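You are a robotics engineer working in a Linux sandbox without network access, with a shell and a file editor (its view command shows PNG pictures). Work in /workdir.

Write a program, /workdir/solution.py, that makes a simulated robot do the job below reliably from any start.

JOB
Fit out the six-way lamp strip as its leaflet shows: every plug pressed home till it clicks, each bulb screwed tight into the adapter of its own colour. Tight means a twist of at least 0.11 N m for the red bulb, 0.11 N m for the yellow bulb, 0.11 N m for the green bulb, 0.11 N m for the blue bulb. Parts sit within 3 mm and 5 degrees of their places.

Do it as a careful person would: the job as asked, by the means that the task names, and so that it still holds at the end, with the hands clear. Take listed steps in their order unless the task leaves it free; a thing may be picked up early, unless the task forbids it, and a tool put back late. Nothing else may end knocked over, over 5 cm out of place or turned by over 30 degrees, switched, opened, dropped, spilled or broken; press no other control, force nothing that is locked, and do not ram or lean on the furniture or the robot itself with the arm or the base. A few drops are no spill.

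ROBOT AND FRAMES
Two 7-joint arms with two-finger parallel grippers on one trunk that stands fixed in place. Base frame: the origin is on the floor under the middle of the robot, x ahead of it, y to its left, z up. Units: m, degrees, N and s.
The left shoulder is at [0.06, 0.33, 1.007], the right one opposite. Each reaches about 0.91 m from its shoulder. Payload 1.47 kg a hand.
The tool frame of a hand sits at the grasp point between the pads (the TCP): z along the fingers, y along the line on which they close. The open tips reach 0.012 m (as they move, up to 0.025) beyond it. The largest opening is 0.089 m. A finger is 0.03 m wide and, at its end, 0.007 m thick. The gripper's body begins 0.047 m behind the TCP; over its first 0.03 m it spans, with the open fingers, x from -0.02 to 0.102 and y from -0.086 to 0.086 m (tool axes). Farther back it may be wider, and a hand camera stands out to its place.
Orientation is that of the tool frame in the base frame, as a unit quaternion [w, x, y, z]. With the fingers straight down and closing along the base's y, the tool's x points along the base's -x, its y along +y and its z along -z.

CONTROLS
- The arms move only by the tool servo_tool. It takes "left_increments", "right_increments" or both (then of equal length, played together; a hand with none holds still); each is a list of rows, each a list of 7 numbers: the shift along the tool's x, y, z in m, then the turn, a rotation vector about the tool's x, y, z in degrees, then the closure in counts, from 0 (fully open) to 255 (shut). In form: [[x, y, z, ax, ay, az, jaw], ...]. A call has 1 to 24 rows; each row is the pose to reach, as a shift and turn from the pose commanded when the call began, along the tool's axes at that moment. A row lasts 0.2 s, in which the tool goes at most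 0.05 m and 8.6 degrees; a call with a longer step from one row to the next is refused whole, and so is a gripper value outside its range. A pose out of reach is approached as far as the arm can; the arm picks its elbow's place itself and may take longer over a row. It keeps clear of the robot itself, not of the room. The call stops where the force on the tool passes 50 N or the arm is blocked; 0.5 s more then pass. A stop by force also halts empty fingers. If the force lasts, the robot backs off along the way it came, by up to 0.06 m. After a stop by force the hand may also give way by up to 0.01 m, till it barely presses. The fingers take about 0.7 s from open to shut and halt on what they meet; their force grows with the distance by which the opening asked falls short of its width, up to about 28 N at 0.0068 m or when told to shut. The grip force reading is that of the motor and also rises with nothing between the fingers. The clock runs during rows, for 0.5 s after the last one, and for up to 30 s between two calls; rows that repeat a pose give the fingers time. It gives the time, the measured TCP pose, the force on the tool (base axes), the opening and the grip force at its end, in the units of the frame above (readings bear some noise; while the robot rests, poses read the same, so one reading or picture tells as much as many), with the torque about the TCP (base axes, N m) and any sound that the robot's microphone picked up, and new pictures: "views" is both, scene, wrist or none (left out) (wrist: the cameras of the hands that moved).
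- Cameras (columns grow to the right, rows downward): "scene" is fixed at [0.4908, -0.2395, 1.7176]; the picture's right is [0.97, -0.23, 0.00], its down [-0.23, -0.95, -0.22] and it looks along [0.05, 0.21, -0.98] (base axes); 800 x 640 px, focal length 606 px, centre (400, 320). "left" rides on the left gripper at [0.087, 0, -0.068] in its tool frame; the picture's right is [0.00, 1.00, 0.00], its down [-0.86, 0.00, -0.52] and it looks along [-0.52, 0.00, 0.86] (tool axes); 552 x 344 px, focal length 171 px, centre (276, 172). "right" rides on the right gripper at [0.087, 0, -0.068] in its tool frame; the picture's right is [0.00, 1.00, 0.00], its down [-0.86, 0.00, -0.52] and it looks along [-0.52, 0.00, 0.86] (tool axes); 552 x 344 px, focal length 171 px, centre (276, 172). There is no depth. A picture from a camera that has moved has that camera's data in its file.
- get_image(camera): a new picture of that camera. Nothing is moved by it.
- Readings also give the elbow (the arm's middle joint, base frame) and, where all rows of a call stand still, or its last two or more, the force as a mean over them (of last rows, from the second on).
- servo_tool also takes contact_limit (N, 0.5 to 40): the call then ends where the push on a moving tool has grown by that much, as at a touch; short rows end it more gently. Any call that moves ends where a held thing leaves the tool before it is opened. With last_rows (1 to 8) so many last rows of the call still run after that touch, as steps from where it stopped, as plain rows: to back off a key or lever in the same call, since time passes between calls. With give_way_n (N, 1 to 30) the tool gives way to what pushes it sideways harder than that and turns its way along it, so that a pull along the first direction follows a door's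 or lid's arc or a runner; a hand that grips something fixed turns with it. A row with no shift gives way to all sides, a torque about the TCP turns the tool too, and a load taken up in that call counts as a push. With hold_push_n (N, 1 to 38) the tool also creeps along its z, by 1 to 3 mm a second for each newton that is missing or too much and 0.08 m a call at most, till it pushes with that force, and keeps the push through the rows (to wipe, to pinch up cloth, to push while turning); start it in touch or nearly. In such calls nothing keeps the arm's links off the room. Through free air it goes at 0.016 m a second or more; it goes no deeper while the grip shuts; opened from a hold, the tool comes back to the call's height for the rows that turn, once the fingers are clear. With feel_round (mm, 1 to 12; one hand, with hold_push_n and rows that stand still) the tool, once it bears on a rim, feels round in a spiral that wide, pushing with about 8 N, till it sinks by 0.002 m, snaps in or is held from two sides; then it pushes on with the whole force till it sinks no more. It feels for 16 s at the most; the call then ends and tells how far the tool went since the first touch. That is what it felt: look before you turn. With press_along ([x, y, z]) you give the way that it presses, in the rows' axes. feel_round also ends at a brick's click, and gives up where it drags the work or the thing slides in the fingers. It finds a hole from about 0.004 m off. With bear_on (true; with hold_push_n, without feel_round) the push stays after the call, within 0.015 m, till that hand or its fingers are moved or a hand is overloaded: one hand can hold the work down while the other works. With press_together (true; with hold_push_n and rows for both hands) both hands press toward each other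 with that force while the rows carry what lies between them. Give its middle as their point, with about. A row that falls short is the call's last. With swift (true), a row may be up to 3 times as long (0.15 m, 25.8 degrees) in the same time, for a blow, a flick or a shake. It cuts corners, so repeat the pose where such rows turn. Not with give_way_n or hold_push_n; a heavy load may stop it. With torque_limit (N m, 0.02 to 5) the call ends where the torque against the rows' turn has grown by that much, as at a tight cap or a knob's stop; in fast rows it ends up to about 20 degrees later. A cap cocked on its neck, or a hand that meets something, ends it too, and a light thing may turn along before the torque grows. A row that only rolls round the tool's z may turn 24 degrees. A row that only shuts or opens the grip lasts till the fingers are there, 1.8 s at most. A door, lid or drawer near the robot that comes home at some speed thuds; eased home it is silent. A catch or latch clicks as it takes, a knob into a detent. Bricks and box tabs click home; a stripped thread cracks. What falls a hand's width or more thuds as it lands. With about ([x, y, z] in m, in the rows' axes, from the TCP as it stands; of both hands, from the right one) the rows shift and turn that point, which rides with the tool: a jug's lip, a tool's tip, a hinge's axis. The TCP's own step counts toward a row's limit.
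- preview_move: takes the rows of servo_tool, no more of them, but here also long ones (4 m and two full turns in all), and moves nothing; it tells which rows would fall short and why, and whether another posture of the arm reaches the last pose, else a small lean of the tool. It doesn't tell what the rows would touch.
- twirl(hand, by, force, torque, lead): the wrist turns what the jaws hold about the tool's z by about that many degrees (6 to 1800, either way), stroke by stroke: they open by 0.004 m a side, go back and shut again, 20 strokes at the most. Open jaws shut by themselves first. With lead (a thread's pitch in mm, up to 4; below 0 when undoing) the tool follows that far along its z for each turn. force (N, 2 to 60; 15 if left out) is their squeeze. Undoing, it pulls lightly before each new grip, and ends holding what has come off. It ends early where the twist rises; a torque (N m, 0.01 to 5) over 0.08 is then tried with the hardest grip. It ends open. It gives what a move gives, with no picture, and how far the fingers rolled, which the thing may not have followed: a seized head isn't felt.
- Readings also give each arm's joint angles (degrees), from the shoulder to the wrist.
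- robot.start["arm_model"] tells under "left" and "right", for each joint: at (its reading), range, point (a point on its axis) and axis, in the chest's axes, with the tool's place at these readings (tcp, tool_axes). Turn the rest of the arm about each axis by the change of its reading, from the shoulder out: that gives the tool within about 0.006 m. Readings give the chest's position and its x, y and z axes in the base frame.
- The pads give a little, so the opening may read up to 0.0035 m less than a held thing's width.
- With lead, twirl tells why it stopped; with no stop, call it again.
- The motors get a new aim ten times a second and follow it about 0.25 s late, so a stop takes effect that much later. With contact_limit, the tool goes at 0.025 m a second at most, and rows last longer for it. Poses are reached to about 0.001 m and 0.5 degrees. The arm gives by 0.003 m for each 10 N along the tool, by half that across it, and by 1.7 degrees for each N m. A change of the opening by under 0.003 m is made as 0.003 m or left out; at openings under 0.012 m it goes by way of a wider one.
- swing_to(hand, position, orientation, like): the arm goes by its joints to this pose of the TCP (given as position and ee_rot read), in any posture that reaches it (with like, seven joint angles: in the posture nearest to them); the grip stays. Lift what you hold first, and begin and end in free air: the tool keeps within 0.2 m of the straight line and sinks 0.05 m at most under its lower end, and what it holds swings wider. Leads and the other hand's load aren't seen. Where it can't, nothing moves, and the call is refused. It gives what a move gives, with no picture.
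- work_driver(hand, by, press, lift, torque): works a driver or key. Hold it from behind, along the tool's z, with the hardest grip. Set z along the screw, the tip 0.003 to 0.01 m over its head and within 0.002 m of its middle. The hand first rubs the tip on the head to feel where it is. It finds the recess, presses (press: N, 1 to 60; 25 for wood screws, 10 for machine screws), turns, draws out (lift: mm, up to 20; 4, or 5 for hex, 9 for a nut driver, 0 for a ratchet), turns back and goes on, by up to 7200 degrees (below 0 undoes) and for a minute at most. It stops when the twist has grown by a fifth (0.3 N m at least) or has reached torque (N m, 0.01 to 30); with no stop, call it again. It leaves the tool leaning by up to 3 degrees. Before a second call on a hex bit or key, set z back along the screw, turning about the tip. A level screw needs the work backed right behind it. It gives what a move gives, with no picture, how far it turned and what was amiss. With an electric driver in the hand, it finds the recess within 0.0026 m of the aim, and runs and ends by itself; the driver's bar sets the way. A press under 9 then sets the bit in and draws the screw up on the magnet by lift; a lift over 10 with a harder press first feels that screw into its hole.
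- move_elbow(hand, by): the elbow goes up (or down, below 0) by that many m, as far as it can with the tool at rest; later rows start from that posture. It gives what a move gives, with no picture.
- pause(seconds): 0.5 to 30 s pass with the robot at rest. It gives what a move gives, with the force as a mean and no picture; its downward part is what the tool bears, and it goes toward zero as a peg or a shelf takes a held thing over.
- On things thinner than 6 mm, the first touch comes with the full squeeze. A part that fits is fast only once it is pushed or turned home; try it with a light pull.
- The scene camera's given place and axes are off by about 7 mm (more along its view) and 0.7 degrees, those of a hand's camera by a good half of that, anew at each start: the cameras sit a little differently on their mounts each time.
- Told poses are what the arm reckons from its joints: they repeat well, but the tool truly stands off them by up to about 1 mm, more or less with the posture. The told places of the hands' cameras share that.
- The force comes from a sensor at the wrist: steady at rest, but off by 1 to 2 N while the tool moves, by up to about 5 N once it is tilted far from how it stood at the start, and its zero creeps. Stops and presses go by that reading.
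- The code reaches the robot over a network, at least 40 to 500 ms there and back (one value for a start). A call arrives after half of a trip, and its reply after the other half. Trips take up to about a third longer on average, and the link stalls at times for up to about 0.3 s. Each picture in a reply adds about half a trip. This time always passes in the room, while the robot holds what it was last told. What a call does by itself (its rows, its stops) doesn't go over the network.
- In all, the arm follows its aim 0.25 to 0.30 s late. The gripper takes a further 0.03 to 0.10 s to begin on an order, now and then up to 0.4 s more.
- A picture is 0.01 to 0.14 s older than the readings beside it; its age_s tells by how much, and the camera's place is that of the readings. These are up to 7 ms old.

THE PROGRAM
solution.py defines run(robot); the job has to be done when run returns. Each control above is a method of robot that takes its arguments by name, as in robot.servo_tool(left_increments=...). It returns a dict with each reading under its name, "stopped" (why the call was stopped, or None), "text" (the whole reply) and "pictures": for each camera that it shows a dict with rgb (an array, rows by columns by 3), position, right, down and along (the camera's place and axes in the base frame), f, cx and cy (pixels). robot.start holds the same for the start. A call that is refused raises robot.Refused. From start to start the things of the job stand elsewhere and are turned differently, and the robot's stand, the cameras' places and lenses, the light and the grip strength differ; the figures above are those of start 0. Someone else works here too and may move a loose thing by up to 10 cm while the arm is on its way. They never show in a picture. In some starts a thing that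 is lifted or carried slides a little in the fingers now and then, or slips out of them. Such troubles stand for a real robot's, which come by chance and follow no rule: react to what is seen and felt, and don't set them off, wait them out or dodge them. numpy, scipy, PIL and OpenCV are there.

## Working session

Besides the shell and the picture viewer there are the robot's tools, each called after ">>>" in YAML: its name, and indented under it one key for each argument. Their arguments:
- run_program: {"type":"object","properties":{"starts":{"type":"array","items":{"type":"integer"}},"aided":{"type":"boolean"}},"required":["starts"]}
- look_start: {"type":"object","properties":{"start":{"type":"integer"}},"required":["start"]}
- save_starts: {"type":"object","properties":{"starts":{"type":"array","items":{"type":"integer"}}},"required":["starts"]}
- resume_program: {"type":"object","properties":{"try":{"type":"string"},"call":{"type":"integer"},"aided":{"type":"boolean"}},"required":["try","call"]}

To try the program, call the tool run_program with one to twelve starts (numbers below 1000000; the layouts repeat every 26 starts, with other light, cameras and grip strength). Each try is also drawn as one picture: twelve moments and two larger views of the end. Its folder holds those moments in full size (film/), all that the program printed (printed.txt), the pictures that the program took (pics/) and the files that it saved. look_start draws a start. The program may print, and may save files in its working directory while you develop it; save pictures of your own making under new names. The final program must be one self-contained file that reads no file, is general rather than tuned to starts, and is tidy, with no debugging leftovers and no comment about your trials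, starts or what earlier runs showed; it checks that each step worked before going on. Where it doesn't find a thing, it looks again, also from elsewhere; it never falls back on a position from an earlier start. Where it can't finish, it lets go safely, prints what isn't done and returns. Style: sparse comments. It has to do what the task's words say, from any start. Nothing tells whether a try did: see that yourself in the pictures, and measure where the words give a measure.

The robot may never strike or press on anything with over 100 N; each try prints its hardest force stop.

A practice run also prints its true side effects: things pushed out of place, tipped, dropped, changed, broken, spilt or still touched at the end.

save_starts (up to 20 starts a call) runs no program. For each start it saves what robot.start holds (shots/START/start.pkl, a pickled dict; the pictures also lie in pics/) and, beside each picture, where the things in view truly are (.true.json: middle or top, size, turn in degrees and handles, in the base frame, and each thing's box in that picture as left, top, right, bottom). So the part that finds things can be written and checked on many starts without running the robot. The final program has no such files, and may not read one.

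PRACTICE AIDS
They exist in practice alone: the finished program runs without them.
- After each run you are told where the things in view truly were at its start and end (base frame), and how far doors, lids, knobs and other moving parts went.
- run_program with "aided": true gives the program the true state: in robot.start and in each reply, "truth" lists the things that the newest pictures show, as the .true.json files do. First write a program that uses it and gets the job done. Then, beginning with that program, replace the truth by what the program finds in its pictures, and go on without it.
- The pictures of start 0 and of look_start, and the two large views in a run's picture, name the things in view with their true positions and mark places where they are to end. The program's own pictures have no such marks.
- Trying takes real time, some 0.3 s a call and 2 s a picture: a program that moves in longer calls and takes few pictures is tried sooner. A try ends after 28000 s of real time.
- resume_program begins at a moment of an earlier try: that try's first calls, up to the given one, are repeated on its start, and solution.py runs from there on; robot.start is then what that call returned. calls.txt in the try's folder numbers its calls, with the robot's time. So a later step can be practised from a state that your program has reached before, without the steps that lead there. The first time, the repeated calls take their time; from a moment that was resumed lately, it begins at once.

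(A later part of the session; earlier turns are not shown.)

```bash
cd /workdir; cat src/j_job.py; cat src/f_hand.py
```

```text
# ---------------------------------------------------------------- the job

# The leaflet's steps: kind, colour and the sockets (from the left) that the part may go in.
LEAFLET = [[("night light", "lilac", (1, 4))] * 2,
           [("adapter", "red", (0,)), ("adapter", "yellow", (2,)),
            ("adapter", "green", (3,)), ("adapter", "blue", (5,))],
           [("bulb", "red", (0,))], [("bulb", "yellow", (2,))], [("bulb", "green", (3,))], [("bulb", "blue", (5,))]]
MOST_SETBACKS, MOST_MOVES = 7, 14


def in_mouth(cell, part):
    """Whether this is a bulb that stands in its adapter and has not yet proved to spin without catching."""
    return (part.kind == "bulb" and part.upright and cell.adapter(part) in cell.fitted
            and part.turned < 1.5 * THREAD_TURN
            and np.linalg.norm(part.pose.p - cell.adapter(part).mouth(THREAD_TURN / 2).p) < 0.011)


def snagged(cell):
    """The lying plugs whose pins reach into the rack or the strip."""
    return [p for p in cell.others() if p.shape.pins and not p.upright
            and min(box.distance(p.tip) for box in cell.bench.fixtures()) < -0.004]


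def moves(cell, part, aside=False):
    """What can be done with a part: (cost, plan, action). aside: it only has to get out of the way."""
    solids = cell.obstacles(part)

    def luck():
        return cell.random.uniform(0, part.tries)

    if in_mouth(cell, part):
        plan = plan_turning(part, cell.hands, solids, luck)
        return [(plan.cost, plan, None)] if plan else []
    ways = [(6 if part.upright else 2, hole_goal, stand_up)]
    if part.rests < 2 + part.tries:
        ways.append(((7 if part.upright else 4.5) + 2 * part.rests, rest_goal, lay_down))
    if part in snagged(cell):
        ways.append((-4, freeing_goal, lay_down))
    if part.kind == "bulb" and not aside:
        ways.append((0, mouth_goal, stand_up))
    elif part.upright and not aside:
        ways.append((0, socket_goal, plug_in))
    found = []
    for detour, goal, action in sorted(ways, key=lambda way: way[0]):
        if all(detour + 0.8 < move[0] for move in found):
            if plan := plan_move(part, goal(cell, part), cell.hands, solids, luck):
                found.append((plan.cost + detour, plan, action))
    return found


def is_in_the_way(cell, other, part, aside):
    if np.linalg.norm(other.centre - part.centre) < 0.1:
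        return True
    pose, other.pose = other.pose, None
    helps = moves(cell, part, aside)
    other.pose = pose
    return bool(helps)


def next_move(cell, parts, aside):
    """The best move for one of the parts or, if they are hemmed in, for a loose neighbour."""
    found = []
    for part in sorted(parts, key=lambda p: not p.upright):
        if all(move[0] > 2.8 for move in found):
            found += [(cost + part.tries, *move) for cost, *move in moves(cell, part, aside)]
    loose = [p for p in cell.others() if p not in cell.fitted + parts]
    for other in sorted(loose, key=lambda p: min(np.linalg.norm(p.centre - q.centre) for q in parts)):
        if not found and any(is_in_the_way(cell, other, part, aside) for part in parts):
            found = moves(cell, other, aside=True)
    if not found:
        raise Setback("no way to take the " + " or the ".join(p.name for p in parts))
    return min(found, key=lambda move: move[0])[1:]


def advance(cell, parts, aside):
    plan, action = next_move(cell, parts, aside)
    part = plan.part
    try:
        cell.gauge(plan.hand)
        if not part.inspected:
            cell.inspect(plan.hand, part, plan.posture)
            found = part.inspected and moves(cell, part, aside or part not in parts)
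            if not found:
                return
            plan, action = min(found, key=lambda move: move[0])[1:]
            cell.gauge(plan.hand)
        if action:
            pick(cell, plan)
            action(cell, plan.hand, plan.goal)
        else:
            screw_in(cell, plan)
    except Setback:
        part.tries += 1
        raise


def at_the_brink(cell):
    """The lying bulbs that a short roll would take off the table."""
    def margin(bulb):
        roll = np.outer([-1, 1], unit(np.cross(EZ, bulb.pose.z)))
        bearings = np.vstack([bulb.centre + 0.03 * roll, bulb.pose.at(0.005 * EZ) + 0.018 * roll])
        return (cell.bench.rack.local(bearings)[:, :2] - TABLE_CORNER).min()

    bulbs = [p for p in cell.others() if p.kind == "bulb" and not p.upright and margin(p) < 0.005]
    return sorted(bulbs, key=margin)[:1]


def boxed_in(cell):
    """The parts lying before the strip that will be hard to take once it is full."""
    plugs = [Part("adapter", "", cell.bench.strip @ Pose(p - SOCKET_DEPTH * EZ)) for p in SOCKETS]
    full = plugs + [Part("bulb", "", plugs[p.sockets[0]].mouth()) for p in cell.parts if p.kind == "bulb"]
    stuck = [p for p in cell.others() if not p.upright and cell.bench.rack.local(p.centre)[1] > RACK_HALF[1]]

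    def comes_free(part):
        solids = cell.bench.fixtures() + cell.bench.surroundings() + full + [p for p in stuck if p is not part]
        plan = plan_move(part, rest_goal(cell, part, []), cell.hands, solids, lambda: 0)
        return plan and plan.cost < 4.5

    while free := next(filter(comes_free, stuck), None):
        stuck.remove(free)
    return stuck


def recover(cell):
    for hand in cell.hands:
        unload(cell, hand)
    cell.survey()
    cell.unsure = False


def kit():
    return [[Part(kind, colour, sockets=sockets) for kind, colour, sockets in step] for step in LEAFLET]


def complete(cell, to_do, size, aside=False):
    """Work on the parts that to_do gives until there are none or it has gone wrong too often."""
    setbacks = 0
    for _ in range(MOST_MOVES * size):
        try:
            if cell.unsure:
                recover(cell)
            pending = to_do()
            if not pending:
                return True
            if not any(p.pose for p in pending):
                raise Setback("not found: " + ", ".join(p.name for p in pending))
            advance(cell, [p for p in pending if p.pose], aside)
        except Setback as setback:
            print(setback)
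            setbacks, cell.unsure = setbacks + 1, True
            if setbacks > (2 if aside else MOST_SETBACKS + size):
                break
    return False


def work(cell, steps):
    for ill_placed in (at_the_brink, snagged, boxed_in):
        complete(cell, lambda: ill_placed(cell), 1, aside=True)
    return all(complete(cell, lambda: [p for p in step if p not in cell.fitted], len(step)) for step in steps)


def run(robot):
    steps = kit()
    cell = Cell(robot, sum(steps, []))
    try:
        cell.set_up()
        work(cell, steps)
    except Setback as setback:
        print(setback)
    for hand in cell.hands:
        with suppress(Setback):
            unload(cell, hand)
            cell.park(hand)
    left = [p.name for p in cell.loose()]
    print("Not done: " + ", ".join(left) if left else "The lamp strip is fitted out.")
class Setback(Exception):
    """A step did not work; the job looks again and goes on."""


class NoWay(Setback):
    """The arm cannot get there."""


class Hand:
    """One arm's controls. part: what it holds; load: that part posed in the tool frame."""

    def __init__(self, robot, name, readings):
        self.robot, self.name, self.readings = robot, name, readings
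        self.chain = Chain(robot.start, name)
        self.aim, self.jaw = self.pose, self.counts(self.gap)
        self.lens = self.pose.inverse() @ View(robot.start["pictures"][name], name).told
        self.part = self.load = None
        self.parked = self.pressing = False

    def read(self, what):
        return np.array(self.readings[f"{self.name}_{what}"])

    @property
    def pose(self):
        return Pose(self.read("position"), Rotation.from_quat(np.roll(self.read("ee_rot"), -1)).as_matrix())

    @property
    def q(self):
        return np.radians(self.read("joint angles"))

    @property
    def gap(self):
        return float(self.read("finger_gap"))

    @staticmethod
    def counts(gap):
        return float(np.clip(255 * (1 - gap / FULL_GAP), 0, 255))

    def call(self, control, goal=None, **arguments):
        """Run a control. True if it ran to its end and, given a goal, came there."""
        try:
            reply = getattr(self.robot, control)(**arguments)
        except self.robot.Refused as refusal:
            raise NoWay(f"a move was refused: {refusal}") from None
        self.readings.update(reply)
        arrived = not reply["stopped"] and (goal is None or np.linalg.norm(self.pose.p - goal.p) < 0.005)
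        self.aim = goal if arrived and goal else self.pose
        return arrived

    def follow(self, poses, **options):
        self.ease()
        steps = [self.aim.inverse() @ pose for pose in poses]
        rows = [[*s.p, *Rotation.from_matrix(s.R).as_rotvec(degrees=True), self.jaw] for s in steps]
        return self.call("servo_tool", poses[-1], views="none",
                         **{f"{self.name}_increments": np.array(rows).tolist()}, **options)

    def move(self, goal, step=0.03, **options):
        self.ease()
        shift, twist = goal.p - self.aim.p, Rotation.from_matrix(goal.R @ self.aim.R.T).as_rotvec()
        count = int(min(24, 1 + max(np.linalg.norm(shift) / step, np.linalg.norm(twist) / 0.13)))
        return self.follow([Pose(self.aim.p + t * shift, spin(t * twist) @ self.aim.R)
                            for t in np.arange(1, count + 1) / count], **options)

    def press(self, force, angles, **options):
        """Push along the load's axis while turning it clockwise about that axis."""
        down = -self.load.pose.z
        rows = [[0, 0, 0, *(down * a), self.jaw] for a in angles]
        self.pressing = self.call("servo_tool", views="none", about=self.load.centre.tolist(), hold_push_n=force,
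                                  press_along=down.tolist(), **{f"{self.name}_increments": np.array(rows).tolist()},
                                  **options)
        return self.pressing

    def ease(self):
        """Take back a push, which else lingers in the commanded pose."""
        if self.pressing:
            self.press(1, [0] * (4 + int(np.linalg.norm(self.read("force")) / 4)), give_way_n=1)
            self.pressing = False

    def twist(self):
        """The torque with which the load resists a clockwise turn about its axis."""
        axis, lever = self.pose.R @ self.load.pose.z, self.pose.R @ self.load.centre
        return axis @ (self.read("wrist_torque") - np.cross(lever, self.read("force")))

    def heard(self, sound):
        return any(line.startswith("heard") and sound in line for line in self.readings["text"].splitlines())

    def rise(self, by):
        self.ease()
        return self.move(self.aim.shifted(by * EZ), 0.02)

    def set_gap(self, gap):
        self.ease()
        if abs(self.counts(gap) - self.jaw) > 1:
            self.jaw = self.counts(gap)
            self.follow([self.aim])

    def swing(self, q):
        p, R, _ = self.chain.tool(q[None])
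        self.ease()
        self.parked = False
        if not self.call("swing_to", Pose(p[0], R[0]), hand=self.name, position=p[0].tolist(),
                         orientation=np.roll(Rotation.from_matrix(R[0]).as_quat(), 1).tolist(),
                         like=np.degrees(q).tolist()):
            raise Setback(f"the arm was held up: {self.readings['stopped']}")

    def look(self, mount):
        picture = self.robot.get_image(camera=self.name)["pictures"][self.name]
        return View(picture, self.name, mount, self.lens.inverse(), self.gap)
```

```bash
cd /workdir; W=190 ./lf.sh 056_start264 96 116; cat exp/pv.py; ls runs/056_start264 runs/056_start264/pics | head -80; cat src/h_cell.py
```

```text
96 227.3 l servo 3 [563.8 236.5 861.3] g 53.6 F [0.0,-0.5,-0.3] T [0.08,0.01,-0.01] 
96 227 == checkpoint
96 227 plan stand_up 0 night light left cost 4.23 slant 82 roll 20 open 59 2.8s
97 231.7 l swing 0 [382.6 252.1 824.2] g 53.6 F [-0.5,-0.3,-0.1] T [0.05,-0.07,-0.03] [ 9 -8 9 152 -12 42 -93]
98 232 look 19 drift [-0.4 -0.2 -0.4]
99 234.0 l swing 0 [394. 234.4 824.3] g 53.6 F [0.1,-0.4,0.0] T [0.05,0.02,0.01] [ 57 -18 -48 161 -19 23 -154]
100 234 look 25 drift [-0.2 -0.2 -0.1]
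100 234 found night light [359.7 225.8 753.3] tilt 90
100 234 0.2s
100 234 review night light [359.7 225.8 753.3] tilt 90
100 234 inspect night light [359.7 225.8 753.3] tilt 90
100 234 NOTE pick night light left cost 4.29 sl74 d3 op59 ->19
101 238.4 l servo 1 [394.1 234.6 824.3] g 58.4 F [-0.1,-0.5,0.1] T [0.08,-0.01,0.01] 
102 242.3 l swing 0 [376.2 260.8 816.4] g 58.4 F [0.2,-0.3,-0.2] T [0.04,0.02,0.01] [ 14 -7 -14 154 34 44 -2]
103 242 look 22 drift [-0.1 0.1 -0.2]
103 242 review night light [359.7 225.8 753.2] tilt 90
104 243.5 l servo 1 [376.2 260.7 816.4] g 58.4 F [-0.1,-0.6,-0.4] T [0.08,-0.01,0.02] 
105 246.6 l servo 12 cl=6 [372.7 240.1 772.1] g 58.4 F [0.0,-0.5,0.2] T [0.1,0.0,0.03] 
106 248.2 l servo 1 [372.6 240.2 772.1] g 46.8 F [0.1,-0.6,0.1] T [0.09,0.02,0.02] 
107 253.2 l servo 24 [372.1 240.2 816.3] g 22.4 F [-0.4,-0.3,0.1] T [0.05,-0.04,0.05] STOP 24: the held thing left the tool; 
108 254.1 l servo 1 [372.1 240.4 817.3] g 0.0 F [-0.2,-0.2,-0.1] T [0.04,-0.02,0.05] heard: thud,thud
108 254 SETBACK the night light slipped from the fingers
108 254 == checkpoint
109 255.3 l servo 3 [372.4 240.2 857.5] g 0.0 F [-0.4,-0.3,0.3] T [0.08,-0.06,0.03] 
110 257.9 l swing 0 [ 71.5 659.9 1097.1] g 0.0 F [0.2,-0.1,-0.2] T [0.02,0.03,0.0] [-76 -29 -9 122 -4 86 65]
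111 258 found night light MISSING
111 258 found red adapter [355.5 133. 774.5] tilt 1
111 258 found yellow adapter [319.1 65.7 748. ] tilt 90
111 258 found green adapter [716.8 -39.6 747.6] tilt 90
111 258 found blue adapter [ 658.8 -168.3 747.9] tilt 90
111 258 found red bulb [518.7 187.5 747.7] tilt 78
111 258 found yellow bulb [559. 116.1 746.4] tilt 78
111 258 found green bulb [416. 73.7 767.9] tilt 0
111 258 found blue bulb [604. -79.1 771.8] tilt 78
111 258 3.8s
112 264.7 l swing 0 [275.9 244.3 951.7] g 0.0 F [0.2,-0.4,0.1] T [0.05,0.03,-0.03] [ 20 -37 13 150 -7 80 110]
113 266.0 l swing 0 [286.5 97.5 902.9] g 0.0 F [0.3,-0.7,0.3] T [0.07,0.06,0.0] [ 39 -22 16 150 -14 55 123]
114 266 look 88 drift [0.3 0. 0.3]
114 266 found night light MISSING
114 266 0.1s
115 268.5 l swing 0 [477.5 202.9 903.8] g 0.0 F [0.4,-0.3,-0.1] T [0.05,0.06,0.0] [ 20 0 4 128 -20 56 127]
116 268 look 161 drift [ 0.5 -0. 0.5]
116 268 found night light MISSING
116 268 0.1s
# usage: pv.py folder:n[,n..] ...  -> tmp/a.png with believed outlines
from off import *
ims=[]
for a in sys.argv[1:]:
    f,ns=a.split(':'); ns=[int(x) for x in ns.split(',')]
    st=pickle.load(open('/workdir/shots/0/start.pkl','rb')); lens=Hand(Fake(st),'left',st).lens
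    for r in pics(f):
        if r['n'] in ns:
            S=unplain(r['state']); v=View(r['pic'],r['cam'],S['mounts'][r['cam']],lens.inverse() if r['cam']!='scene' else None,r['gap'])
            parts=[p.moved(x[0]) for p,x in zip(sum(kit(),[]),S['parts']) if x[0]]
            if v.tool:
                fit_bench([v],S['bench'],S['mounts'],parts,reaches=(4,3,2,1.5,1.5),free='arm')
                L=S['hands'][r['cam']=='right'][2]
                if L: parts.append(Part(L[0],L[1],v.drift@v.tool@L[2]))
            im=np.array(r['pic']['rgb']).copy(); k=1.4 if v.tool else 1; im=cv2.resize(im,None,fx=k,fy=k,interpolation=cv2.INTER_CUBIC)
            for p in parts:
                pts=p.pose.at(p.shape.outline(p.pose.local(v.pose.p))[0])
                if p.shape.pins: pts=np.vstack([pts,p.pose.at([[s*PIN_SPREAD,0,-h] for s in(-1,1) for h in(.004,.011,.018)])])
                for q in (v.project(pts)+.5)*k-.5:
                    if np.abs(q).max()<3000: cv2.circle(im,tuple(np.rint(q).astype(int).tolist()),0,(255,0,255),-1)
            cv2.putText(im,f'{f} {r["n"]}',(5,15),0,.5,(255,255,0)); ims.append(im)
Image.fromarray(mont(ims,min(2,len(ims)))).save('/workdir/tmp/a.png')
runs/056_start264:
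calls.txt
cp10.pkl
cp108.pkl
cp121.pkl
cp128.pkl
cp146.pkl
cp157.pkl
cp164.pkl
cp176.pkl
cp183.pkl
cp195.pkl
cp202.pkl
cp214.pkl
cp221.pkl
cp233.pkl
cp240.pkl
cp252.pkl
cp259.pkl
cp271.pkl
cp28.pkl
cp46.pkl
cp75.pkl
cp96.pkl
film
film.png
g3
g5
log.txt
pics
pics.pkl
printed.txt
solution.py

runs/056_start264/pics:
000_left.json
000_left.png
000_right.json
000_right.png
000_scene.json
000_scene.png
007_scene.json
007_scene.png
009_left.json
009_left.png
012_left.json
012_left.png
015_left.json
015_left.png
017_left.json
017_left.png
021_left.json
021_left.png
028_left.json
028_left.png
031_left.json
031_left.png
039_left.json
039_left.png
041_left.json
041_left.png
045_left.json
045_left.png
052_left.json
052_left.png
054_left.json
054_left.png
064_right.json
064_right.png
066_right.json
066_right.png
069_right.json
069_right.png
072_right.json
072_right.png
078_right.json
078_right.png
084_right.json
084_right.png
089_right.json
# ---------------------------------------------------------------- looking and moving about

DOWN = np.diag([-1.0, 1, -1])


class Cell:
    """The robot, and what it knows of the bench and the parts."""

    def __init__(self, robot, parts):
        self.robot, self.parts = robot, parts
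        self.readings = dict(robot.start)
        self.hands = [Hand(robot, name, self.readings) for name in ("left", "right")]
        self.mounts = {camera: np.zeros(6) for camera in ("left", "right", "scene")}
        self.bench, self.fitted, self.scene_is_clear, self.unsure = None, [], True, False
        self.views, self.gauge_views = [], []
        self.random = np.random.default_rng(0)

    def others(self, part=None):
        return [p for p in self.parts if p.pose and p is not part]

    def loose(self):
        return [p for p in self.parts if p not in self.fitted]

    def adapter(self, bulb):
        return next(p for p in self.parts if p.kind == "adapter" and p.colour == bulb.colour)

    def scenery(self, part=None):
        return self.bench.fixtures() + self.others(part)

    def obstacles(self, part=None):
        columns = [Box(Pose(hand.chain.shoulder), np.array([-0.07, -0.07, -0.27]), np.array([0.07, 0.07, -0.08]))
                   for hand in self.hands]
        if not self.bench:
            return columns
        pins = [box for p in self.others(part) if not p.upright for box in p.pin_boxes()]
        return self.scenery(part) + pins + self.bench.surroundings() + columns

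    def nearest_hand(self, spot):
        return min(self.hands, key=lambda hand: np.linalg.norm(hand.chain.shoulder - spot))

    def take_turn(self, hand):
        """Only one arm is over the bench at a time."""
        for other in self.hands:
            if other is not hand:
                self.park(other)

    def get_clear(self, hand, body):
        """Rise straight up from between things, so that the arm may swing."""
        rises = np.arange(0, 0.121, 0.01)
        room = body.room(hand.pose.p + np.outer(rises, EZ), [hand.pose.R] * len(rises), self.obstacles(), 0.02)
        if rise := rises[np.argmax(room > 0.006)]:
            hand.rise(rise)

    def go(self, hand, posture):
        body = Body(hand.gap, hand.load)
        self.get_clear(hand, body)
        for stride, rise in ((np.inf, 0), (1.0, 0), (0.7, 0.08)):
            route = hand.chain.route(hand.q, posture, body, self.obstacles(), bool(hand.load), stride, rise)
            if route is None:
                break
            with suppress(NoWay):
                for hop in route:
                    hand.swing(hop)
                return
        raise NoWay("no clear way for the arm")

    def go_to_any(self, hand, poses, costs=0.0, then=None):
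        poses = list(poses)
        q, cost = hand.chain.postures([(pose, pose) for pose in poses], hand.q, self.obstacles())
        cost += effort(hand.q, q) + np.reshape(costs, (-1, 1)) + (0 if then is None else effort(q, then))
        for k in np.argsort(cost, axis=None)[:5]:
            if np.isfinite(cost.flat[k]):
                with suppress(NoWay):
                    return self.go(hand, q.reshape(-1, 7)[k])
        raise NoWay("out of the arm's reach")

    def park(self, hand):
        side = 88 * np.sign(hand.chain.shoulder[1])
        spot = hand.chain.shoulder + 0.33 * heading(side) + 0.09 * EZ
        if not hand.parked:
            try:
                self.go_to_any(hand, [Pose(spot, turn(EZ, side + by) @ DOWN) for by in range(-120, 121, 60)])
            except NoWay:
                # The next attempt then starts from another posture.
                hand.rise(0.05)
                raise
            hand.parked = True

    def aim_camera(self, hand, target, spots, then=None):
        """Bring the hand's camera to one of the spots, with the target in view above the fingers."""
        sight = hand.lens.R @ unit([0, -0.25, 1])
        held = along(hand.lens.p, sight).inverse()
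        poses = [along(spot, target - spot) @ level(0, 0, 0, roll) @ held
                 for spot in spots for roll in range(0, 360, 30)]
        room = Body(hand.gap).room([p.p for p in poses], [p.R for p in poses], self.obstacles(), 0.02)
        clear = np.flatnonzero(room > 0.012)
        if not len(clear):
            raise NoWay("no room for the camera")
        self.take_turn(hand)
        self.go_to_any(hand, [poses[k] for k in clear], 0.25 * (clear // 12), then)

    def look_down(self, hand, target):
        inward = unit((hand.chain.shoulder - target) * [1, 1, 0])
        self.aim_camera(hand, target, [target + 0.24 * EZ + back * inward for back in (0.02, 0.08, 0.14)])

    def look(self, hand):
        view = hand.look(self.mounts[hand.name])
        held = [hand.load.moved(view.tool @ hand.load.pose)] if hand.load else []
        fit_bench([view], self.bench, self.mounts, self.others() + held, reaches=(4, 3, 2, 1.5, 1.5), free="arm")
        if view.matches < 15:
            view.place(self.mounts[hand.name])
        self.views = self.views[-3:] + [view]
        return view

    def overview(self):
        for hand in self.hands:
            self.park(hand)
        return View(self.robot.get_image(camera="scene")["pictures"]["scene"], "scene", self.mounts["scene"])

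    def sightings(self):
        """Pictures to seek the bench in: the scene camera's, then those of each hand held high."""
        for _ in range(2):
            yield self.overview()
        for ahead, hand in product((0.1, 0.25), self.hands):
            spot = hand.chain.shoulder * [1, 0.4, 1] + [0.33, 0, 0.2]
            with suppress(NoWay):
                self.aim_camera(hand, spot + [ahead, 0, -0.45], [spot])
                yield hand.look(self.mounts[hand.name])

    def set_up(self):
        for hand in self.hands:
            hand.jaw = 0.0
            hand.rise(max(hand.chain.shoulder[2] + 0.08 - hand.pose.p[2], 0))
        for view in self.sightings():
            if view.camera == "scene":
                self.gauge_views = [view]
            self.bench = find_bench(view)
            if self.bench:
                with suppress(Setback):
                    self.gauge(self.nearest_hand(self.bench.rack.p))
                    break
        else:
            raise Setback("the rack and the strip are not in sight")
        scene = self.gauge_views[0]
        self.scene_is_clear = scene.matches > 150 and scene.pose.local(self.bench.rack.p)[2] / scene.f < 2.3 * MM
        self.recognise(self.gauge_views, self.parts)
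        self.search()

    def gauge(self, hand):
        """Fit the bench and the cameras' mounts to pictures of the bench between the wide open fingers."""
        if any(view.camera == hand.name for view in self.gauge_views):
            return
        hand.set_gap(FULL_GAP)
        first, views = len(self.gauge_views) == 1, []
        ends = sorted((-0.1, 0.1), key=lambda x: np.linalg.norm(self.bench.rack.at([x, 0, 0]) - hand.pose.p))
        for x, y in ((ends[0], 0.07), (ends[1], 0.07), (0, 0.14), (ends[0], 0.14), (0, 0.02)):
            with suppress(NoWay):
                self.look_down(hand, self.bench.rack.at([x, y, 0]))
                views.append(hand.look(self.mounts[hand.name]))
            if len(views) > 1:
                mounts = {**self.mounts, hand.name: seek_fingers(views)}
                bench = shift_bench(views, self.bench) if first else self.bench
                bench, mounts = fit_bench(views, bench, mounts, self.others(), reaches=(9, 7, 5, 3, 2, 1.5))
                if sum(v.matches for v in views) > 100 and np.max([v.finger_matches for v in views], 0).min() > 0.6:
                    break
        else:
            raise Setback("the hand's camera does not make out the bench and the fingers")
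        if first:
            told, shown = self.gauge_views[0].told, shift_bench(self.gauge_views, bench)
            mounts["scene"] = (told.inverse() @ bench.strip @ shown.strip.inverse() @ told).as_nudge()
        self.gauge_views += views
        self.bench, self.mounts = fit_bench(self.gauge_views, bench, mounts, self.others(), (6, 4, 3, 2, 1.5, 1.5))
        self.views = views

    def keyed_sites(self):
        """Places where a plug's pins can only stand one way."""
        sockets = [level(*(p - depth * EZ), SOCKET_TURN) for p in SOCKETS for depth in (0.004, SOCKET_DEPTH)]
        return [self.bench.rack @ Pose(p) for p in SLOTS] + [self.bench.strip @ socket for socket in sockets]

    def sites(self, part):
        """Places made for a part to stand in."""
        if part.shape.pins:
            return self.keyed_sites() + [self.bench.rack @ Pose(p) for p in HOLES]
        return ([self.bench.rack @ Pose(p - HOLE_DEPTH * EZ) for p in HOLES]
                + [p.mouth(turned) for p in self.fitted if p.kind == "adapter" for turned in (0, 360, THREAD_TURN)])

    def recognise(self, views, wanted, near=None):
        """Place the wanted parts by these pictures, the surest first, no two in one spot."""
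        settled = [p for p in self.others() if p not in wanted]
        solids, options = self.bench.fixtures() + settled, {}
        for part in wanted:
            if part.name not in options:
                options[part.name] = [c for v in views
                                      for c in candidates(v, part, self.bench, settled, self.sites(part), near)]
            options[part.name] += [part] * bool(part.pose)
        found = [refine(views, c, self.bench, solids) for guesses in options.values() for c in distinct(guesses, 9)]
        before = {part: part.pose for part in wanted}
        for part in wanted:
            part.pose = None

        def merit(c):
            """A picture may leave the depth open; then a part is likelier where it was, or in a place made for it."""
            stays = any(p.name == c.name and pose and same_place(pose, c.pose) for p, pose in before.items())
            housed = c.upright and any(np.linalg.norm(site.p - c.pose.p) < 0.012 for site in self.sites(c))
            return c.score + 0.03 * stays + 0.05 * housed

        for best in sorted(found, key=merit, reverse=True):
            free = [p for p in wanted if p.name == best.name and not p.pose]
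            if free and best.score > 0.45 and not any(clash(best, p) for p in self.others()):
                part = min(free, key=lambda p: np.linalg.norm(before[p].p - best.pose.p) if before[p] else 1)
                self.settle(part, best.pose, before[part])

    def settle(self, part, pose, before):
        """Take a new pose for the part, keeping what is still known of its pins."""
        known = [site for site in (*self.keyed_sites(), before) if site and same_place(site, pose)]
        part.inspected &= before in known
        part.pose = along(pose.p, pose.z, known[0].R[:, 0]) if known else pose

    def survey(self):
        """Find all loose parts anew."""
        self.views = []
        if self.scene_is_clear:
            self.recognise([self.overview()], self.loose())
        self.search()

    def tour(self):
        """Pictures of the bench's four quarters from the hands' cameras."""
        for x, y in ((-0.2, -0.05), (-0.17, 0.15), (0.2, -0.05), (0.17, 0.15)):
            target = self.bench.rack.at([x, y, 0])
            hand = self.nearest_hand(target)
            self.gauge(hand)
            with suppress(NoWay):
                self.look_down(hand, target)
                yield self.look(hand)

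    def search(self):
        """Look with the hands' cameras for what the scene camera does not show well."""
        if not self.scene_is_clear:
            self.recognise(list(self.tour()), self.loose())
        views = self.tour()
        while (missing := [p for p in self.parts if not p.pose]) and (view := next(views, None)):
            self.recognise([view], missing)

    def review(self, part):
        """Refit the part and its neighbours to the latest pictures; raise if one of them has gone."""
        for p in self.others():
            if p in self.fitted or np.linalg.norm(p.centre - part.centre) > 0.15:
                continue
            solids = self.scenery(p)
            if in_sight(self.views[-1], p, solids) > (0.4 if p is part else 0.8):
                found = refine(self.views, p, self.bench, solids)
                if not is_there(self.views[-1], found, solids):
                    self.recognise(self.views, [p], p.centre)
                    raise Setback(f"the {p.name} is not where it was")
                p.pose = found.pose

    def inspect(self, hand, part, then):
        """Look closely at a part from two sides, which for a lying plug also shows how its pins are turned."""
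        target = part.pose.at((0.015 if part.shape.pins else 0.04) * EZ)
        inward = unit((hand.chain.shoulder - target) * [1, 1, 0])
        footward = inward if part.upright else -unit(part.pose.z * [1, 1, 0])
        side = np.cross(EZ, footward)
        self.views = []
        for sign in sorted((-1, 1), key=lambda s: -s * side @ (hand.pose.p - target)):
            ways = [EZ + 0.35 * (sign * side + part.shape.pins * footward) + lean * inward for lean in (0, 0.3, 0.6)]
            spots = [target + (far + 0.03 * part.upright) * unit(way) for way in ways for far in (0.14, 0.18)]
            with suppress(NoWay):
                self.aim_camera(hand, target, sorted(spots, key=lambda s: self.hidden(s, part)), then)
                self.look(hand)
        if not self.views:
            raise NoWay(f"no way to look at the {part.name}")
        expected = part.pose
        self.recognise(self.views, [part], part.centre)
        if not part.pose:
            raise Setback(f"the {part.name} is not where it was")
        self.review(part)
        part.inspected = np.linalg.norm(part.pose.p - expected.p) < 0.025
        if part.shape.pins and not part.upright:
            part.pose = pin_turn(self.views, part, self.scenery(part))[0]

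    def hidden(self, eye, part):
        line = np.linspace(part.pose.at(part.shape.foot / 2 * EZ), eye, 20)
        return clearance(line, 0, self.scenery(part), 0.005) < 0.002
```

```bash
cd /workdir; export PYTHONPATH=$PYTHONPATH:exp OMP_NUM_THREADS=1; python3 exp/pv.py 056_start264:100,103,111,114; ls runs/056_start264/film; sed -n 100,114p runs/056_start264/calls.txt | cut -c1-250
```

```text
00_0s.png
01_41s.png
02_66s.png
03_119s.png
04_163s.png
05_203s.png
06_253s.png
07_298s.png
08_356s.png
09_444s.png
10_520s.png
11_595s.png
100 234.1 s get_image
101 238.4 s servo_tool
102 242.3 s swing_to
103 242.3 s get_image
104 243.5 s servo_tool
105 246.6 s servo_tool
106 248.2 s servo_tool
107 253.2 s servo_tool
108 254.1 s servo_tool
109 255.3 s servo_tool
110 257.9 s swing_to
111 258.0 s get_image
112 264.7 s swing_to
113 266.0 s swing_to
114 266.1 s get_image
```

View /workdir/tmp/a.png

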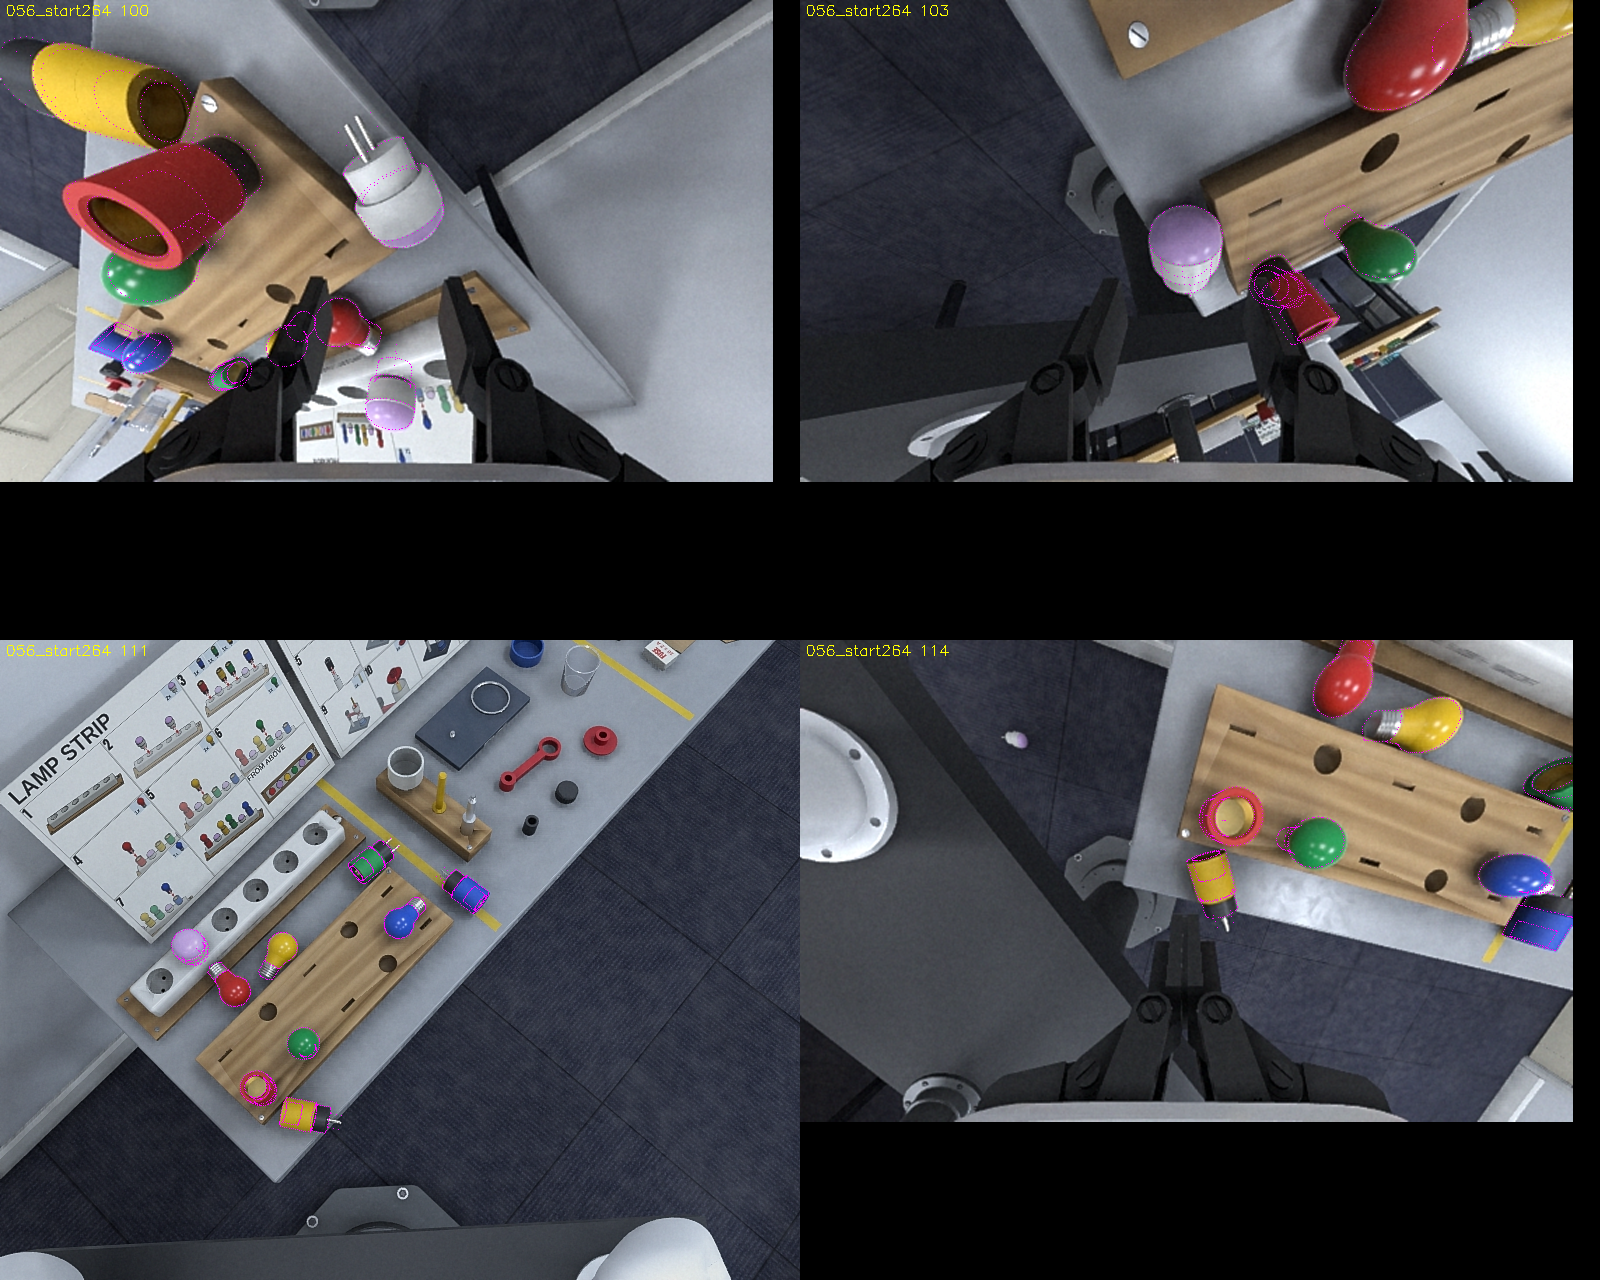

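```bash
cd /workdir; grep -n "LIFT" src/*.py; grep -l "left the tool" runs/05*/log.txt runs/04[89]*/log.txt 2>/dev/null | wc -l; grep -h "left the tool" runs/05[3-6]*/log.txt runs/04[89]*/log.txt | cut -c1-150 | head -40
```

```text
src/g_plan.py:11:APPROACH, LIFT, HOVER, ENOUGH_ROOM = 0.05, 0.046, 0.011, 0.006
src/i_handling.py:97:    lifted = hand.aim.shifted(LIFT * EZ)
8
     194 431.4 l servo 24 ('contact_limit', 7) [379.5  34.3 854.9] g 2.3 F [-0.5, -0.7, 0.2] T [0.08, -0.07, 0.0]  stopped in row 24 (left hand): the 
     523 1173.0 l swing 0 [503.6 -14.3 860.2] g 0.0 F [-0.5, 0.2, -1.2] T [-0.02, -0.09, -0.01] [ 41  24  -3 103   0  54 -42] stopped (left hand): the
523 1173 SETBACK the arm was held up: stopped (left hand): the held thing left the tool; the commanded pose is now the measured one
     428 933.6 r servo 24 [ 452.  -491.8  800.2] g 3.2 F [-0.2, -0.1, 0.3] T [0.0, -0.02, 0.04]  stopped in row 16 (right hand): the held thing left t
     333 693.7 l swing 0 [609.5 118.6 884.9] g 0.0 F [0.0, 1.0, -1.3] T [-0.14, 0.01, 0.01] [19 27  2 94 -1 59 -8] stopped (left hand): the held thing
333 694 SETBACK the arm was held up: stopped (left hand): the held thing left the tool; the commanded pose is now the measured one
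     48 116.5 l servo 24 [ 426.7 -249.5  800.7] g 0.0 F [-0.1, 0.5, 1.4] T [-0.11, 0.0, -0.06]  stopped in row 16 (left hand): the held thing left the
     736 1658.0 r servo 24 [ 347.8 -299.   824.7] g 1.6 F [-0.6, 0.7, 0.3] T [-0.13, -0.11, -0.01]  stopped in row 18 (right hand): the held thing lef
     107 253.2 l servo 24 [372.1 240.2 816.3] g 22.4 F [-0.4, -0.3, 0.1] T [0.05, -0.04, 0.05]  stopped in row 24 (left hand): the held thing left the
     62 154.1 l swing 0 [562.6  34.2 824.3] g 0.0 F [0.0, 0.1, 0.1] T [-0.01, -0.01, 0.0] [ 25  28   6 104  -8  43 -54] stopped (left hand): the held 
62 154 SETBACK the arm was held up: stopped (left hand): the held thing left the tool; the commanded pose is now the measured one
     223 505.5 l servo 24 ('contact_limit', 7) [576.3 106.1 855.6] g 7.2 F [-0.2, -0.2, -0.5] T [0.03, -0.03, 0.0]  stopped in row 24 (left hand): the
     278 639.8 l swing 0 [557.4 255.4 876.6] g 0.0 F [-0.4, -0.3, 3.5] T [0.04, -0.12, -0.16] [ 28  18 -16 109  -8  61 -59] heard: thud stopped (left 
278 640 SETBACK the arm was held up: stopped (left hand): the held thing left the tool; the commanded pose is now the measured one
     271 618.6 l swing 0 [625.2  89.4 863.2] g 0.0 F [-0.2, -0.4, -0.5] T [0.04, -0.02, -0.02] [  16   34    5   87    7   60 -103] stopped (left hand
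271 619 SETBACK the arm was held up: stopped (left hand): the held thing left the tool; the commanded pose is now the measured one
     60 172.0 r swing 0 [ 645.2 -112.6  824.1] g 0.0 F [0.3, -0.6, 0.0] T [0.05, 0.05, 0.01] [  16   45    8   75   -8   68 -107] stopped (right hand)
60 172 SETBACK the arm was held up: stopped (right hand): the held thing left the tool; the commanded pose is now the measured one
     266 672.4 r servo 24 [350.7 -42.4 799.7] g 0.0 F [0.2, 0.2, 0.0] T [-0.02, 0.01, 0.04]  stopped in row 19 (right hand): the held thing left the t
```

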